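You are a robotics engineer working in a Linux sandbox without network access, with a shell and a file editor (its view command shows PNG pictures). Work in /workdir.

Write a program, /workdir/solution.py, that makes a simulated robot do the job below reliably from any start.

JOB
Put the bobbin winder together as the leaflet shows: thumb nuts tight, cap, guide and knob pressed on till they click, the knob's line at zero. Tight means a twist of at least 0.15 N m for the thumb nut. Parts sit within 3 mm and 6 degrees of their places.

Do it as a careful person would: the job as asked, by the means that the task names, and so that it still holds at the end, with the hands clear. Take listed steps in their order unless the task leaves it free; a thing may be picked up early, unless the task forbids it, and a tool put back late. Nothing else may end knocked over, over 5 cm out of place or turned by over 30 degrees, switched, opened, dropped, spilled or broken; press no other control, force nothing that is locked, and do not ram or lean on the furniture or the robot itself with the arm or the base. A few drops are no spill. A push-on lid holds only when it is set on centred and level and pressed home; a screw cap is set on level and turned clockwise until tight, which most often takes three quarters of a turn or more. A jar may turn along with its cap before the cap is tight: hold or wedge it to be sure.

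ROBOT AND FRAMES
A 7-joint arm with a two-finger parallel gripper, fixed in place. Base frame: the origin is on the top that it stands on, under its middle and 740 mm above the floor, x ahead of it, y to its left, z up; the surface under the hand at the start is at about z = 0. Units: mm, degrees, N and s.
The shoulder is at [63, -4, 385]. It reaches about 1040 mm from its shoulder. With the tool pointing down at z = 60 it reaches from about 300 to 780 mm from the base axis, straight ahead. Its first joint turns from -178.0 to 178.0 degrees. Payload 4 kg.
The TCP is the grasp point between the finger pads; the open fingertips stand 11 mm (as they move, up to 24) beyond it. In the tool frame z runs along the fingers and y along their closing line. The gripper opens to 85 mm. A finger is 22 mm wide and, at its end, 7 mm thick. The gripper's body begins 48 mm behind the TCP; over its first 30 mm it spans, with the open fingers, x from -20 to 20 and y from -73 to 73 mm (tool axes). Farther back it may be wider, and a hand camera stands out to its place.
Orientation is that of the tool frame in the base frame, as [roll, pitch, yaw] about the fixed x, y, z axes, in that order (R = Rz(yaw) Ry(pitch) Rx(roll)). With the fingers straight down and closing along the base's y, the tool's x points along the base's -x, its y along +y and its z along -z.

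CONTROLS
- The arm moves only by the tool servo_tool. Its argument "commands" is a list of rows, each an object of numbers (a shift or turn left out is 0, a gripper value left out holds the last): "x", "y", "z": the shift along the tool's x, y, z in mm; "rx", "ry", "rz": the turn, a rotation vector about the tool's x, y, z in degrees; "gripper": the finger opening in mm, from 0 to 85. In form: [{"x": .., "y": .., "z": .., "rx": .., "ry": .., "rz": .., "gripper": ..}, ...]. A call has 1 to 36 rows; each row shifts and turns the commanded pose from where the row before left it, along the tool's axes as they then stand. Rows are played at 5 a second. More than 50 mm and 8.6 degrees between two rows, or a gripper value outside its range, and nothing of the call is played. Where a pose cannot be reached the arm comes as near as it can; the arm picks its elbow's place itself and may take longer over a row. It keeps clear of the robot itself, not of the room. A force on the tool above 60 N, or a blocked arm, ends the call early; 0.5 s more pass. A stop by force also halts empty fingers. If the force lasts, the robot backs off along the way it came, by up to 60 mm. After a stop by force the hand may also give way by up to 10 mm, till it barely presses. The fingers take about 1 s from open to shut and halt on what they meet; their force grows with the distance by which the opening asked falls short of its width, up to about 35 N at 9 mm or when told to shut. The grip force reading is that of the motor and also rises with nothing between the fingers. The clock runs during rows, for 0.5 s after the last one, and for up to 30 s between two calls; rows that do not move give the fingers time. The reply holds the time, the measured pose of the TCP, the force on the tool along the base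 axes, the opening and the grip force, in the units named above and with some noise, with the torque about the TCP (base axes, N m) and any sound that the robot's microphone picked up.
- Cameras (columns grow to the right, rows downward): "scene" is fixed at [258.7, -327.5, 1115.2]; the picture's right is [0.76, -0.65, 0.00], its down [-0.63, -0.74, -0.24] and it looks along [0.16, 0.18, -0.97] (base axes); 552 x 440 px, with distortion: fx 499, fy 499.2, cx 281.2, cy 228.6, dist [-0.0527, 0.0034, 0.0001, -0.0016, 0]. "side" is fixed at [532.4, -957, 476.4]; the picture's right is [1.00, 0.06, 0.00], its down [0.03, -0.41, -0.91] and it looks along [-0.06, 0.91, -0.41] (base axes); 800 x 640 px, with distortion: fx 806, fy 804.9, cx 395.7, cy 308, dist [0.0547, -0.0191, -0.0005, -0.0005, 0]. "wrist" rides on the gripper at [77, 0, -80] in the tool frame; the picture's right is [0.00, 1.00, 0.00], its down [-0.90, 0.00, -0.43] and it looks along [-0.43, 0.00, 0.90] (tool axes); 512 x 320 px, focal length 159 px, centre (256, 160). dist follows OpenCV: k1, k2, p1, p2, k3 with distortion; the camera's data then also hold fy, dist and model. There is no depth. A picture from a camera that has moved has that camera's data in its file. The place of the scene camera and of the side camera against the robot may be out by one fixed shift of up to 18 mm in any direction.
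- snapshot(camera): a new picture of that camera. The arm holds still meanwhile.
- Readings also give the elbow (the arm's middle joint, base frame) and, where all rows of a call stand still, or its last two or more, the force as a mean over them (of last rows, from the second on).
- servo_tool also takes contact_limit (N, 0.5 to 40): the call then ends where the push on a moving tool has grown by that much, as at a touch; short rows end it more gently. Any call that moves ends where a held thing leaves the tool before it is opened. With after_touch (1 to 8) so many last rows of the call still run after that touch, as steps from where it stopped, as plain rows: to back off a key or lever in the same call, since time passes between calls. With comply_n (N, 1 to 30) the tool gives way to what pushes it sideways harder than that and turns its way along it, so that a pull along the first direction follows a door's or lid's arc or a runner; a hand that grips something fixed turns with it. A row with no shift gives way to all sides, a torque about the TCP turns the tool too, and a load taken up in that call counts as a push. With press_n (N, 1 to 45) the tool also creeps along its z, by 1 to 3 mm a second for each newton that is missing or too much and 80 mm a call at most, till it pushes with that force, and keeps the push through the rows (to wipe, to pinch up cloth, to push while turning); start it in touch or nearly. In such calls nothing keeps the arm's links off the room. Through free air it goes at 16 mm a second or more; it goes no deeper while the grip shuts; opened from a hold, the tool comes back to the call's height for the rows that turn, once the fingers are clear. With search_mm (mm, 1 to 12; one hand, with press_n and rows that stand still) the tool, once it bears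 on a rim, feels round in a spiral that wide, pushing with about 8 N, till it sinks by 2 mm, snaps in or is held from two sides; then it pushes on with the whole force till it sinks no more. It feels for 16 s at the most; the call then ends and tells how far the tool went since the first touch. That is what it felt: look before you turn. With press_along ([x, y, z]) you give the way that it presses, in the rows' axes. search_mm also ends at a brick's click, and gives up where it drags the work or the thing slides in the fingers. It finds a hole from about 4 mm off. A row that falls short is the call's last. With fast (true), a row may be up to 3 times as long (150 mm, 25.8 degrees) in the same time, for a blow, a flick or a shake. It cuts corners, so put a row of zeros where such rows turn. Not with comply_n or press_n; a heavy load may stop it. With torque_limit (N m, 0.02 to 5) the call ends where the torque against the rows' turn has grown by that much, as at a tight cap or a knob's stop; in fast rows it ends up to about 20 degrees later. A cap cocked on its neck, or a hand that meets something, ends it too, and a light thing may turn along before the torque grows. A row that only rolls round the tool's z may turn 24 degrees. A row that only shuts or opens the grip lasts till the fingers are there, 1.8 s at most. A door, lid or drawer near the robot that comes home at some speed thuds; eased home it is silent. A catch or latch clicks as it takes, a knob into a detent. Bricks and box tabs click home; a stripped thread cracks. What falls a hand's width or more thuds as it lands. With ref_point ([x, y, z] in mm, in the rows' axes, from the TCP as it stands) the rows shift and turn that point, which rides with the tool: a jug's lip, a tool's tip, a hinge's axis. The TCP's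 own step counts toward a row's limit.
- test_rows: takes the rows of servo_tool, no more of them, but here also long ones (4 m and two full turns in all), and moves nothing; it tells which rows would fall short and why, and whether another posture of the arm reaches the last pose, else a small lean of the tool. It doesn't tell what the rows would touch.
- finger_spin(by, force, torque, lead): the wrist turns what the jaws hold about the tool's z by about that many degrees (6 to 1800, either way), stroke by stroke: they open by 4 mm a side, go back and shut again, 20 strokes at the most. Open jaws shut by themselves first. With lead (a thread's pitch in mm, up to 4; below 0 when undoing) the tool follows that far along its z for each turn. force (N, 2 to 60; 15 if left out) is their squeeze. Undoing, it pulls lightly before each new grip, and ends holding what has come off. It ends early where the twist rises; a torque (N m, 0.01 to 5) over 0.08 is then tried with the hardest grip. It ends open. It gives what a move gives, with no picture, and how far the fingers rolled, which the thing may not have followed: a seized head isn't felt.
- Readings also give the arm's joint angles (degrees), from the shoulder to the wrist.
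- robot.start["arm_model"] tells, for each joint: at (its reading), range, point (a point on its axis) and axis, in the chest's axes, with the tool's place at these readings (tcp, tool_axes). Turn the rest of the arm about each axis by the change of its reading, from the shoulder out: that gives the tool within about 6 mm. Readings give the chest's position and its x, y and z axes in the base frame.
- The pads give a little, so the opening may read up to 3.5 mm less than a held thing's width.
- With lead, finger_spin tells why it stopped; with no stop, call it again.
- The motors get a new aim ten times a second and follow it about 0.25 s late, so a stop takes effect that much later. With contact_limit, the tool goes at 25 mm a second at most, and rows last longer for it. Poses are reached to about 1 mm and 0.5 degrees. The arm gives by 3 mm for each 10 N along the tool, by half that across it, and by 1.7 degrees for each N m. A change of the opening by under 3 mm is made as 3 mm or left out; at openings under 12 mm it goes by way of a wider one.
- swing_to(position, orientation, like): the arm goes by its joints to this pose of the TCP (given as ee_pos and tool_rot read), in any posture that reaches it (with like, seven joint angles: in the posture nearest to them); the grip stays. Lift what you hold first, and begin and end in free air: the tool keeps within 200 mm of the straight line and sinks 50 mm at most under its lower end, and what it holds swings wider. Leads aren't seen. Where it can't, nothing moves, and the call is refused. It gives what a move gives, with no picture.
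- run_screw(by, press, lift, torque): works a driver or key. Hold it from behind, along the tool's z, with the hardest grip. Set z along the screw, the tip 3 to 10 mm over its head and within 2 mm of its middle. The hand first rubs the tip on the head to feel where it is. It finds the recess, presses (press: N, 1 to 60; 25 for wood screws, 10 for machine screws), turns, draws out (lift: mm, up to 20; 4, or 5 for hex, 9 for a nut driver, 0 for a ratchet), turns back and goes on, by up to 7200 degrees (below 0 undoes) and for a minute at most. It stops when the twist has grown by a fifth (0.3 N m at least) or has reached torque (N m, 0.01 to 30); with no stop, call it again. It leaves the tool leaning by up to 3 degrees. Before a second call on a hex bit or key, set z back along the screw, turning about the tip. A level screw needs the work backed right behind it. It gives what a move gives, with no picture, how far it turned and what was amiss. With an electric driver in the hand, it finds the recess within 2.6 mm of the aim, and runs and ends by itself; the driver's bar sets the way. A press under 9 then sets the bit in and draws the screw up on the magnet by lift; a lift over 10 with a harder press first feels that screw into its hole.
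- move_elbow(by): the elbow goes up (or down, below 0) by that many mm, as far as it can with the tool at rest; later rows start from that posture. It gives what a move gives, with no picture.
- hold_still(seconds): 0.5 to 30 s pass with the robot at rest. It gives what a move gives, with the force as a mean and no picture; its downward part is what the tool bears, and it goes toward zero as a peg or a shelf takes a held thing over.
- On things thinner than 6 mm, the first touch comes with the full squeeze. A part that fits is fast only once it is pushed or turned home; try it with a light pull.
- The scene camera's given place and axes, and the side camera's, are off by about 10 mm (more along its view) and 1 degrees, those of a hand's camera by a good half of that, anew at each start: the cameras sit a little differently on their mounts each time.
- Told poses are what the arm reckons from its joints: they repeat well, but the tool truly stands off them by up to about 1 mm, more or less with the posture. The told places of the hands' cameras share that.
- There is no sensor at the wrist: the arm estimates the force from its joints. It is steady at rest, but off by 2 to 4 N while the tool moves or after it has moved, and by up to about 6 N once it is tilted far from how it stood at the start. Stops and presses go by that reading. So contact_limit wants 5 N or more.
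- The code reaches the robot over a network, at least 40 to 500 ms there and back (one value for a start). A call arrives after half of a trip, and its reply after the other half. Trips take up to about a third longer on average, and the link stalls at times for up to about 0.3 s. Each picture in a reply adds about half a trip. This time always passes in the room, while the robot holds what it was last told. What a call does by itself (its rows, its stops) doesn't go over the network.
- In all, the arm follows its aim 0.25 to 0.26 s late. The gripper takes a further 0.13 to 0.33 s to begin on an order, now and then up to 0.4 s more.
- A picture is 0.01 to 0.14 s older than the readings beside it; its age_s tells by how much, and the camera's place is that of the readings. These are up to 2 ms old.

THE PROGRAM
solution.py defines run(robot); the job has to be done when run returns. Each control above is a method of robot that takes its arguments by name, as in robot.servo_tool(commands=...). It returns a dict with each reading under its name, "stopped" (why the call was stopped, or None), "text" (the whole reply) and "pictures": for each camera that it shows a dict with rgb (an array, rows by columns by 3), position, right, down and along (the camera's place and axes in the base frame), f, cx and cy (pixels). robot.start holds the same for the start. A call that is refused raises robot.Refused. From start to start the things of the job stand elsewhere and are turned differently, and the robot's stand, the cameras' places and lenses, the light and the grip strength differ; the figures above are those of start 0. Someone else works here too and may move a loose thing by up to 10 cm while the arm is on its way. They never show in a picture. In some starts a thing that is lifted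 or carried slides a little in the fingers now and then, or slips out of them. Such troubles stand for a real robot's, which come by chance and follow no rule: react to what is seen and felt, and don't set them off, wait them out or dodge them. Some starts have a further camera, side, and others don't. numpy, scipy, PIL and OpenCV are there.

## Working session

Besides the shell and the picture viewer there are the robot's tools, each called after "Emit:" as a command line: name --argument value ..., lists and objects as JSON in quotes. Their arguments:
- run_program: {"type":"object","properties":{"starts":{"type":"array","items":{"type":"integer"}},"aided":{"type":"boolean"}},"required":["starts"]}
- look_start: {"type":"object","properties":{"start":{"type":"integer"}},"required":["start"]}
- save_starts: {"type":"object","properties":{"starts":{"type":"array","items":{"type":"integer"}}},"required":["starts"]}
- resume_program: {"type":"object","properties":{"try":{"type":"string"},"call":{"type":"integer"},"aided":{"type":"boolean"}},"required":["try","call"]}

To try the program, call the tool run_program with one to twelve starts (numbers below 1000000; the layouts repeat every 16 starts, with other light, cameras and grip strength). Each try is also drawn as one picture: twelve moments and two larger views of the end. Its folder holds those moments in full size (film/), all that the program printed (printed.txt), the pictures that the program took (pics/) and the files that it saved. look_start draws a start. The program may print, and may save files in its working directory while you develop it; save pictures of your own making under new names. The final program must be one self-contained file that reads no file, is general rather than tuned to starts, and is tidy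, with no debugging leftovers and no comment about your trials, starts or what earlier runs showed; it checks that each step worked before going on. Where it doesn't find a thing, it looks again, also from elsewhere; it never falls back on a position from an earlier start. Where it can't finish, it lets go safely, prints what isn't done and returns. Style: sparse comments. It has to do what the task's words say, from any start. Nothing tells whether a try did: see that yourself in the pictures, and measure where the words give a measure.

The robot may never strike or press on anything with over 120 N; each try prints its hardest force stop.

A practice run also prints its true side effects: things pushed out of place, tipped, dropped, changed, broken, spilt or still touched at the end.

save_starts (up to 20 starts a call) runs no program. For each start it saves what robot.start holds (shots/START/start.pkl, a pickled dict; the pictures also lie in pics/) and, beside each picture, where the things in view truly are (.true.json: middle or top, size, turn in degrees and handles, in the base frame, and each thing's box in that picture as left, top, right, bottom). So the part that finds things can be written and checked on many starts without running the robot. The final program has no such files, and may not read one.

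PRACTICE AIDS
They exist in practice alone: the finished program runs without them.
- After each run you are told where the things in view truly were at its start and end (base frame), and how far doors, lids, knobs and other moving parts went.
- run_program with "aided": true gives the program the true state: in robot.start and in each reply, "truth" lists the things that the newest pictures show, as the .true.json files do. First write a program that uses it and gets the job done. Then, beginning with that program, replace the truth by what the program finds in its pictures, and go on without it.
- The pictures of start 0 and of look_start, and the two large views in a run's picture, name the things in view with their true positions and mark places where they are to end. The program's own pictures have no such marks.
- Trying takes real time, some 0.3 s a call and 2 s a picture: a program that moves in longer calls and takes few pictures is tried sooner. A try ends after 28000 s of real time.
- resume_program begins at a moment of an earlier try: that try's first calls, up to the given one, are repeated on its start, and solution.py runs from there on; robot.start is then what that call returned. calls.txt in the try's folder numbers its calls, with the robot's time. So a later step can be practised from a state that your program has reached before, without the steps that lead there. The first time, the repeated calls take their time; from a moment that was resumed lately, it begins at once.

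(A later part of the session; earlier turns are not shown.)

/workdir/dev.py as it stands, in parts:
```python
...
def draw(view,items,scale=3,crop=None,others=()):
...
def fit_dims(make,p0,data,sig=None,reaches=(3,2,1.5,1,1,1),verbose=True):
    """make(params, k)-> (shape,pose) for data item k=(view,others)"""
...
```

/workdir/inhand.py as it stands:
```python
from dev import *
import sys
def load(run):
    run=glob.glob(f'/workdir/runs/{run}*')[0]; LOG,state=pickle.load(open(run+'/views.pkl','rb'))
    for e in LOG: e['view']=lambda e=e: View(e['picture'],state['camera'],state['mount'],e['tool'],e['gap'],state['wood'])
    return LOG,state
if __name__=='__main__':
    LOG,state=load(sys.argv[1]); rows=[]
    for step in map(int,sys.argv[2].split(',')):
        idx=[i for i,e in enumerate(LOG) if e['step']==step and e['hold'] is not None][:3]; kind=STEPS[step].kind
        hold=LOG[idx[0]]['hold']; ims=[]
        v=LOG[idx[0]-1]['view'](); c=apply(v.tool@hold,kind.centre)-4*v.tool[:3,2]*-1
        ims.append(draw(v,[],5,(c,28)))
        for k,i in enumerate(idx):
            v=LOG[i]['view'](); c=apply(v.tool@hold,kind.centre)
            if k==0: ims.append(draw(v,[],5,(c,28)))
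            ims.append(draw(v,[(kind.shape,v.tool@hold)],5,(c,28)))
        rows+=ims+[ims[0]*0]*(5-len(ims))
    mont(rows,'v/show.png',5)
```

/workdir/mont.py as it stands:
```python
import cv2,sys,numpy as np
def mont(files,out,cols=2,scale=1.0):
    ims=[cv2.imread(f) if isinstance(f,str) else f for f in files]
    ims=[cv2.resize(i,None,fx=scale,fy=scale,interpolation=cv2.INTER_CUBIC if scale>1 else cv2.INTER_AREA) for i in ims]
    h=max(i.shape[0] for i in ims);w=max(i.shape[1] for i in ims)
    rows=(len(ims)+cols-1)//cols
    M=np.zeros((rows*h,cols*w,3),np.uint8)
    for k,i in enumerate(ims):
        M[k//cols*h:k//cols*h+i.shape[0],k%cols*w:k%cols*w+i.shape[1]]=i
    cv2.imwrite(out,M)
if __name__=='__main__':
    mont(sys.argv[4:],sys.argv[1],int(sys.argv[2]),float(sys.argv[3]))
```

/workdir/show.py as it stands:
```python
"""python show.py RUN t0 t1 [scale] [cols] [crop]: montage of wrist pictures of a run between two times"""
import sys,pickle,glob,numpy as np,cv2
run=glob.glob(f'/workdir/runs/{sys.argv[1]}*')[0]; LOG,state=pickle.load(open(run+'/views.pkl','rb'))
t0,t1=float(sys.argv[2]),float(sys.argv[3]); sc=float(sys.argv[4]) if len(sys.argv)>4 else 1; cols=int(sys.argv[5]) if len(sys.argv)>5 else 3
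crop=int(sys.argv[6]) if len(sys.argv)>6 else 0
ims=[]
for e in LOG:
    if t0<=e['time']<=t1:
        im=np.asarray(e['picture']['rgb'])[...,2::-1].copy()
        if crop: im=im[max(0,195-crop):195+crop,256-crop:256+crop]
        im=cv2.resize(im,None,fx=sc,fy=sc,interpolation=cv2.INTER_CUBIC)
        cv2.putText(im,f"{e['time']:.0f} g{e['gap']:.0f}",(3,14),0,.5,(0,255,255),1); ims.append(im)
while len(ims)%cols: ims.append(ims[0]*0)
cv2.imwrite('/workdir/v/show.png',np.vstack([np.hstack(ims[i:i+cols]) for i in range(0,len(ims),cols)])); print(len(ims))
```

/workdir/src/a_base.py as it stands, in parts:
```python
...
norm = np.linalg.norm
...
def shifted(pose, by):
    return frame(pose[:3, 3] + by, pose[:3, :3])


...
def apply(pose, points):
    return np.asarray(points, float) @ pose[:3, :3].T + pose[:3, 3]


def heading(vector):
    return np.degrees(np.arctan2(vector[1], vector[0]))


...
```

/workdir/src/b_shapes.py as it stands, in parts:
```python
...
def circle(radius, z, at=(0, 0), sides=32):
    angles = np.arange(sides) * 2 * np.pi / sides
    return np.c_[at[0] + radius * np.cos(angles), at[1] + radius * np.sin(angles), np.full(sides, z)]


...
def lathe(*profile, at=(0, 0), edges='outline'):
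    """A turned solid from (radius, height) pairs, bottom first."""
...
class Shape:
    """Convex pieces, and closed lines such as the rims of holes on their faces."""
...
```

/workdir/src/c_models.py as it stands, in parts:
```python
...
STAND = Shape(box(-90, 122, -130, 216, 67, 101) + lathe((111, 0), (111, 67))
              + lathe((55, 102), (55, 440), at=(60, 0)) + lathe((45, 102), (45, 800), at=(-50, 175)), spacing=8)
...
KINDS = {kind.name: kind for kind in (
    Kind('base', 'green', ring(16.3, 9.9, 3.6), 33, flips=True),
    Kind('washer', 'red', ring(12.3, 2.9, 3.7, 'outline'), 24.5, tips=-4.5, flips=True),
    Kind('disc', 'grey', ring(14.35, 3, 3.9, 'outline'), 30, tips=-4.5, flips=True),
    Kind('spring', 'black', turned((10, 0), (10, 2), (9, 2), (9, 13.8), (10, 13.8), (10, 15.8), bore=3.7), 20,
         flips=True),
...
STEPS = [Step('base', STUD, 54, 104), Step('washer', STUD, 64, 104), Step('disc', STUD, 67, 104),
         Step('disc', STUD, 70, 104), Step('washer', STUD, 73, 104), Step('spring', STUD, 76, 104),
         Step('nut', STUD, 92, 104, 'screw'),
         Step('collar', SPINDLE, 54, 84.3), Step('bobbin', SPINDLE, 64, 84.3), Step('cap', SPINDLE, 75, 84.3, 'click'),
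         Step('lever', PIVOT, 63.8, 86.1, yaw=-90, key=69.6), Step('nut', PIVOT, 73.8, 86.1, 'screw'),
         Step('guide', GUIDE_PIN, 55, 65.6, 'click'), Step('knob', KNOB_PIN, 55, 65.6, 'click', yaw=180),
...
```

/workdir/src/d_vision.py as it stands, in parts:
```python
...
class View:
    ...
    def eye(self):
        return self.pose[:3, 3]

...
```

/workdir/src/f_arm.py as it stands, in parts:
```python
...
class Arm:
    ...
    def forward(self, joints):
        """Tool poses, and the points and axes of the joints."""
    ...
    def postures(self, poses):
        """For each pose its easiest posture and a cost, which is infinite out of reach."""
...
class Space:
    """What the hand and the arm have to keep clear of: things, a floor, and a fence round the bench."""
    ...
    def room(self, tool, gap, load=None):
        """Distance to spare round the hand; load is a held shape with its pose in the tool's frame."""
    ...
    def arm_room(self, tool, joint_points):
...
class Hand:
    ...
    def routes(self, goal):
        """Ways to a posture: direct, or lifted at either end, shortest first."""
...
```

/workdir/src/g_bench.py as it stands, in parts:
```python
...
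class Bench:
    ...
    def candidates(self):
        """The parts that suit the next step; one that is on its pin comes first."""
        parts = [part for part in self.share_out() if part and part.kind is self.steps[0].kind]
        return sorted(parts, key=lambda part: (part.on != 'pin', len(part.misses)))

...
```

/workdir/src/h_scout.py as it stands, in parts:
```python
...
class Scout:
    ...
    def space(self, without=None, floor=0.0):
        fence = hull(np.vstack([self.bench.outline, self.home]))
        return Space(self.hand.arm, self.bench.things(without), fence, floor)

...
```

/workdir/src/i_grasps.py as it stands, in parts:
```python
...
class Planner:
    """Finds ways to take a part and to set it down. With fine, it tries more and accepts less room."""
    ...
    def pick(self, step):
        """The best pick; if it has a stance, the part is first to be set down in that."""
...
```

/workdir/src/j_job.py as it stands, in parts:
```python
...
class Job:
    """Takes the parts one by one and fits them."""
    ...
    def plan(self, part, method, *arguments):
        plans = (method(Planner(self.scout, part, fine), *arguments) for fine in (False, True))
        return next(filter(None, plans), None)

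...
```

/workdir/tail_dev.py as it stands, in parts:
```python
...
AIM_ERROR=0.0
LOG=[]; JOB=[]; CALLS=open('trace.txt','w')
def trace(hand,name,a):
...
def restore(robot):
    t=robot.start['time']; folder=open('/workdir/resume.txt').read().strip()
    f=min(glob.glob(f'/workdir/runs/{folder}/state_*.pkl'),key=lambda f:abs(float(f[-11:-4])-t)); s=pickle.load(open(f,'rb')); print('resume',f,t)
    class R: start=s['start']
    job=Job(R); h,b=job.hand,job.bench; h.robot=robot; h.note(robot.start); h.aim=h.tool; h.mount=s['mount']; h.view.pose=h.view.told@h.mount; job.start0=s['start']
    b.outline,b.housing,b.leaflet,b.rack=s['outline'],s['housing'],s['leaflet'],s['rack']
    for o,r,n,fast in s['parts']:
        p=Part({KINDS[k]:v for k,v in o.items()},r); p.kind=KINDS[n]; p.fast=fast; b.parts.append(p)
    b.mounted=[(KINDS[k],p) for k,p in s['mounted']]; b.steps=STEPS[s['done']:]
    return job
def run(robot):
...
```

View /workdir/v/show.png

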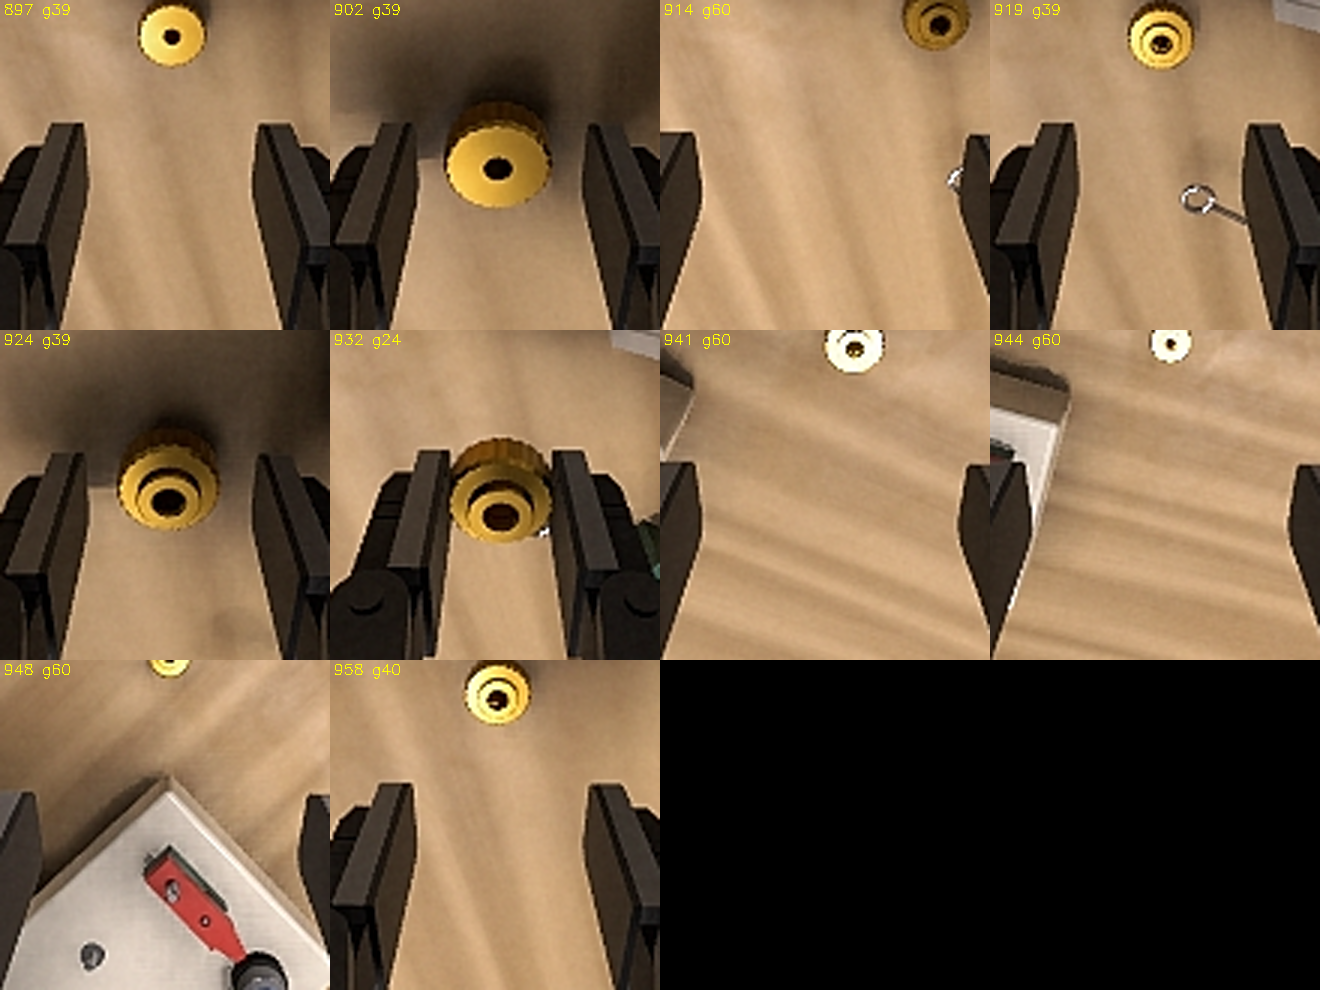

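```bash
cd /workdir && cat > off.py <<'E'
"""offline job from a checkpoint"""
from dev import *
exec(open('/workdir/tail_dev.py').read().replace("open('trace.txt','w')","None"))
def job_at(run,t=None):
    folder=glob.glob(f'/workdir/runs/{run}*')[0]
    if t is None: s=pickle.load(open(folder+'/views.pkl','rb'))[1]
    else: s=pickle.load(open(min(glob.glob(folder+'/state_*.pkl'),key=lambda f:abs(float(f[-11:-4])-t)),'rb'))
    class R: start=s['start']
    job=Job(R); h,b=job.hand,job.bench; h.mount=s['mount']; h.joints=s['joints']; h.tool=h.aim=s['tool']
    fill(job,s); return job
E
python - <<'E'
s=open('/workdir/tail_dev.py').read()
s=s.replace("""    b.outline,b.housing,b.leaflet,b.rack=s['outline']""","""    fill(job,s); return job
def fill(job,s):
    b=job.bench; b.outline,b.housing,b.leaflet,b.rack=s['outline']""").replace("b.steps=STEPS[s['done']:]\n    return job","b.steps=STEPS[s['done']:]")
open('/workdir/tail_dev.py','w').write(s)
E
cat > t24.py <<'E'
from off import *
job=job_at('014_start0'); h,b=job.hand,job.bench; h.gap=43
step=b.steps[0]; part=b.candidates()[0]; pick=job.plan(part,Planner.pick,step)
print(h.joints,pick.joints,pick.there[0][0][:3,3],heading(pick.tool[:,0]))
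sp=job.scout.space()
for r in h.routes(pick.joints)[:40:4]:
    joints=np.vstack([np.linspace(a,c,30) for a,c in zip(r,r[1:])]); tools,pts,_=h.arm.forward(joints)
    rr=np.array([(sp.room(t,43),sp.arm_room(t,p)) for t,p in zip(tools,pts)]); i=rr.min(1).argmin()
    print(len(r),rr.min(0),i,tools[i][:3,3],rr[0],rr[-1],rr[-4:].min(1))
E
OMP_NUM_THREADS=1 python t24.py; grep -c refused runs/014_start0/log.txt; grep -A3 "^knob" runs/014_start0/log.txt | head -8
```

```text
[  22.5   74.6   30.3   47.9   -1.6   96.4 -138.2] [  72.4    41.63  -30.    133.96 -112.67  -21.1   148.31] [ 36.43 297.57 100.77] 129.96504096994053
2 [-10.   -28.58] 8 [468.84 333.1   47.69] [35.   24.06] [26.73 44.81] [-3.5  -0.53  9.4  26.73]
3 [-10.    24.06] 40 [390.09 395.16 138.36] [35.   24.06] [26.73 44.81] [-4.53 -0.62  9.67 26.73]
4 [-18.47   8.36] 56 [ 79.03 464.33 190.68] [35.   24.06] [26.73 44.81] [24.28 25.08 25.9  26.73]
4 [-20.77 -10.53] 56 [ 91.87 494.97 297.33] [35.   24.06] [26.73 44.81] [21.92 23.48 25.08 26.73]
4 [-18.33 -10.53] 56 [ 88.76 486.91 299.5 ] [35.   24.06] [26.73 44.81] [21.92 23.48 25.08 26.73]
4 [-22.54 -10.53] 53 [121.18 552.64 336.06] [35.   24.06] [26.73 44.81] [21.92 23.48 25.08 26.73]
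4
knob t 1304.2 nothing [ 36. 298.   8.] lean 0.0 tilt 0.0 cost 0.5 
   TROUBLE 1306.1 no free way there
knob t 1309.1 nothing [ 36. 298.   8.] lean 0.0 tilt 0.0 cost 0.5 
   TROUBLE 1310.9 no free way there
knob t 1313.8 nothing [ 36. 298.   8.] lean 0.0 tilt 0.0 cost 0.5 
   TROUBLE 1315.9 no free way there
knob t 1318.8 nothing [ 36. 298.   8.] lean 0.0 tilt 0.0 cost 0.5 
   TROUBLE 1320.6 no free way there
```

```bash
cd /workdir && cat > t25.py <<'E'
from off import *
import re
job=job_at('014_start0'); h=job.hand
sp=Space(h.arm,[(STAND,np.eye(4))],np.array([[-2000,-2000],[2000,-2000],[2000,2000],[-2000,2000.]]),-500)
seen=set()
for f in sorted(glob.glob('runs/014*/log.txt')):
    for l in open(f):
        if 'refused' in l:
            a=[np.array(x.split(),float) for x in re.findall(r'\[([^\]]*)\]',l)]
            k=tuple(a[1].round())
            if k in seen: continue
            seen.add(k); t,p,_=h.arm.forward(a[1][None]); print(f[5:16],l[11:35],a[1],t[0][:3,3].round(),'room',round(sp.room(t[0],60)),round(sp.arm_room(t[0],p[0])),'goal' if np.allclose(a[1],a[2]) else '')
print(h.arm.limits.T)
# accepted postures with a tight elbow
for f in sorted(glob.glob('runs/014*/views.pkl')):
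    LOG,_=pickle.load(open(f,'rb')); T=np.array([e['tool'] for e in LOG]); q,c=h.arm.postures(T)
    i=np.argsort(-q[:,3]*np.isfinite(c))[:3]; print([(q[k].round().tolist(),round(sp.room(T[k],60))) for k in i])
E
OMP_NUM_THREADS=1 python t25.py
```

```text
014_start0/ it found no way there; n [-78.36 -13.08   0.   130.54   0.07  72.55   0.37] [  87. -127.  345.] room 25 15 goal
014_start8/ it found no way there; n [  83.44   14.1     0.    139.18   34.55   39.01 -137.07] [192. 195. 225.] room 35 27 goal
[[-175. -126. -175.    2. -175. -117. -175.]
 [ 175.  126.  175.  145.  175.  117.  175.]]
[([-23.0, 32.0, -30.0, 141.0, -66.0, -25.0, 48.0], 35), ([55.0, 32.0, 30.0, 139.0, 21.0, 18.0, -120.0], 35), ([-2.0, 31.0, 30.0, 138.0, 86.0, -31.0, -43.0], 35)]
[([-50.0, 44.0, -60.0, 144.0, -71.0, -44.0, 61.0], 35), ([29.0, 45.0, 0.0, 142.0, -82.0, -43.0, -11.0], 35), ([-33.0, 28.0, 0.0, 138.0, 89.0, -17.0, -39.0], 35)]
[([6.0, 33.0, -30.0, 144.0, -112.0, -39.0, 1.0], 35), ([-46.0, 33.0, -30.0, 144.0, -112.0, -39.0, 1.0], 35), ([-28.0, 11.0, 0.0, 144.0, 34.0, 38.0, -140.0], 35)]
[([-74.0, 26.0, -60.0, 144.0, -74.0, -26.0, 74.0], 35), ([-39.0, 46.0, -60.0, 143.0, -107.0, -61.0, -9.0], 35), ([39.0, 31.0, 30.0, 142.0, 23.0, 16.0, -124.0], 35)]
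```

```bash
cd /workdir && python - <<'E'
import json,glob
f=sorted(glob.glob('/workdir/shots/0/pics/*scene*true.json'))[0]
for t in json.load(open(f))['things']: print(t['name'],t['size'],t['foot_top_z'],[k for k in t if k not in('name','centre','size','yaw','tilt','foot_top_z','box')])
E
grep -n -i "pad" runs/011_start3/printed.txt runs/012_start3/printed.txt runs/01[12]_start3/log.txt 2>/dev/null | head -5 | cut -c1-200; ls runs/011_start3 runs/012_start3 | head -30; python show.py 014_start8 1279 1310 3 4 60
```

```text
winder housing [260.0, 140.0, 116.0] [0.0, 116.0] []
tension base [33.0, 33.0, 10.0] [0.0, 10.0] []
felt washer [25.0, 25.0, 3.0] [24.0, 27.0] []
tension disc [30.0, 30.0, 3.0] [24.0, 27.0] []
tension disc [30.0, 30.0, 3.0] [24.0, 27.0] []
felt washer [25.0, 25.0, 3.0] [24.0, 27.0] []
tension spring [20.0, 20.0, 16.0] [0.0, 16.0] []
stop lever [63.0, 16.0, 10.0] [0.0, 10.0] []
drive collar [29.0, 29.0, 10.0] [0.0, 10.0] []
empty bobbin [25.0, 25.0, 11.0] [0.0, 11.0] []
felt pad [54.0, 54.0, 9.0] [0.0, 9.0] []
cone holder [27.0, 27.0, 42.0] [0.0, 42.0] []
quilting thread cone [52.0, 50.0, 100.0] [0.0, 100.0] []
square mast [12.0, 12.0, 150.0] [14.0, 164.0] []
eyelet bar [149.0, 22.0, 27.0] [0.0, 27.0] []
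thumb nut [25.0, 25.0, 14.0] [0.0, 14.0] []
runs/011_start3/log.txt:388:pad t 1445.9 [ 357. -232.    4.] tilt -10.0 
runs/011_start3/log.txt:389:   review {'pad': 0.74} [ 357.  -232.3    3.8]
runs/011_start3:
calls.txt
film
film.png
log.txt
pics
printed.txt
solution.py
state_00177.7.pkl
state_00232.9.pkl
state_00286.1.pkl
state_00341.4.pkl
state_00368.3.pkl
state_00421.5.pkl
state_00447.2.pkl
state_00469.4.pkl
state_00493.1.pkl
state_00514.0.pkl
state_00537.6.pkl
state_00596.0.pkl
state_00894.7.pkl
state_00969.4.pkl
state_01029.9.pkl
state_01100.2.pkl
state_01155.5.pkl
state_01197.9.pkl
state_01284.8.pkl
state_01351.5.pkl
state_01359.6.pkl
state_01445.9.pkl
8
```

View /workdir/v/show.png

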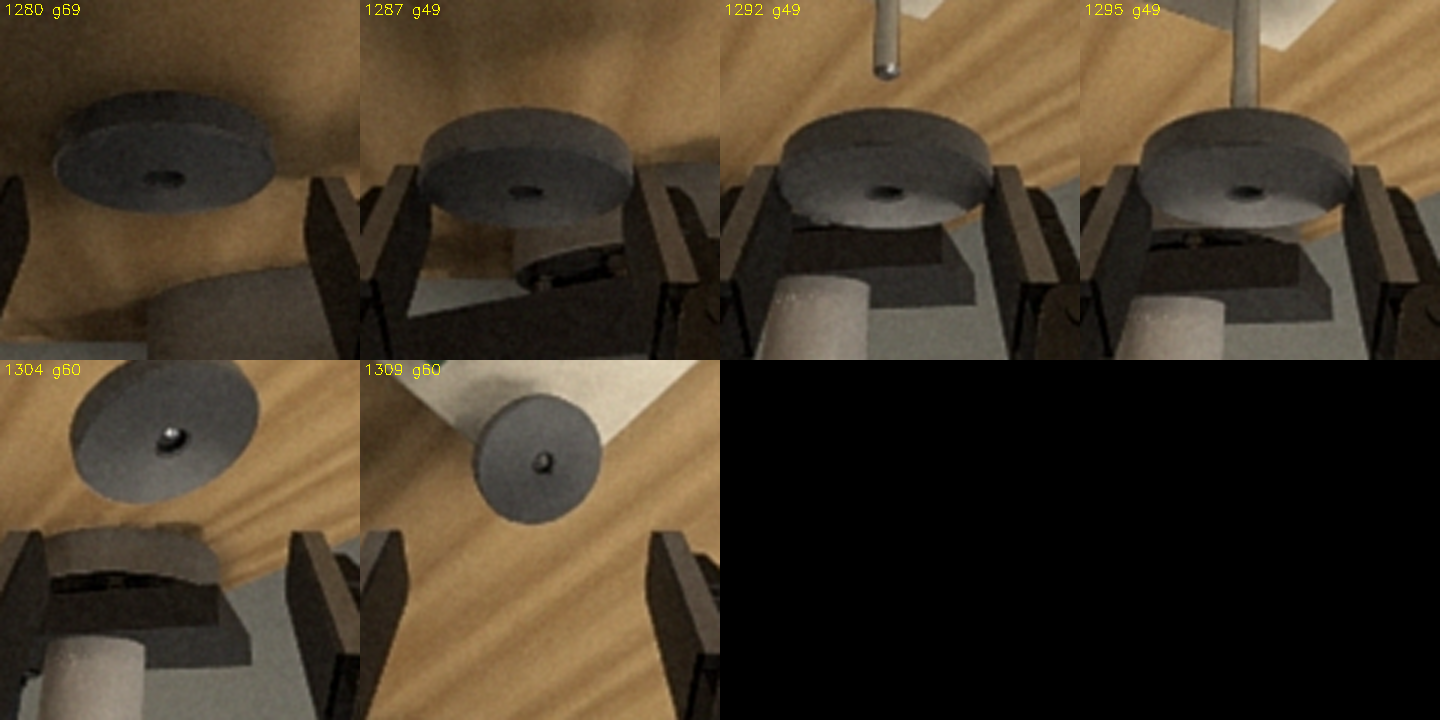

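```bash
cd /workdir && cat > t26.py <<'E'
from inhand import *
runs=['014_start0','014_start3','014_start8','014_start9']; L=[load(r) for r in runs]
def data_for(name):
    D=[]
    for LOG,state in L:
        for i,e in enumerate(LOG):
            if e['step']<19 and STEPS[e['step']].kind.name==name and e['hold'] is not None and LOG[i-1]['hold'] is None and LOG[i-1]['step']==e['step']:
                D.append((LOG[i-1]['view'](),LOG[i-2]['view'](),e['view'](),e['tool']@e['taken']))
    return D
for name,(r,h,b) in dict(collar=(14.4,9.7,3.5),washer=(12.3,2.9,3.7),disc=(14.35,3,3.9),base=(16.3,9.9,3.6),pad=(26.7,8.5,4.6)).items():
    D=data_for(name)[:8]; kind=KINDS[name]
    p0=dict(r=r,h=h,b=b,c=0.5)
    for k in range(len(D)): p0.update({f'x{k}':0,f'y{k}':0})
    def make(p,k):
        v,pose=D[k][2],D[k][3]; s=apply(pose,kind.centre)-v.eye; ac=np.cross(v.tool[:3,1],s)/norm(s)
        sh=Shape(lathe((p['r']-p['c'],0),(p['r'],.9),(p['r'],p['h']-.9),(p['r']-p['c'],p['h'])),[circle(p['b'],p['h'])])
        return sh,shifted(pose,ac*p[f'x{k}']+v.tool[:3,1]*p[f'y{k}'])
    res=fit_dims(make,p0,[(d[2],()) for d in D],reaches=(1.5,1,1,1),verbose=False); print(name,len(D),{k:round(res[k],2) for k in 'rhbc'})
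ims=[]
for name in('collar','washer','disc'):
    for d in data_for(name)[:4]: ims.append(draw(d[2],[(KINDS[name].shape,d[3])],6,(apply(d[3],KINDS[name].centre),28)))
mont(ims,'v/show.png',4)
E
OMP_NUM_THREADS=1 timeout 500 python t26.py
```

```text
collar 5 {'r': np.float64(14.14), 'h': np.float64(8.97), 'b': np.float64(3.43), 'c': np.float64(-0.11)}
washer 8 {'r': np.float64(12.42), 'h': np.float64(2.57), 'b': np.float64(4.07), 'c': np.float64(0.31)}
disc 8 {'r': np.float64(14.86), 'h': np.float64(2.86), 'b': np.float64(4.0), 'c': np.float64(0.66)}
base 4 {'r': np.float64(16.59), 'h': np.float64(9.87), 'b': np.float64(3.86), 'c': np.float64(0.5)}
pad 1 {'r': np.float64(25.48), 'h': np.float64(8.86), 'b': np.float64(4.04), 'c': np.float64(0.3)}
```

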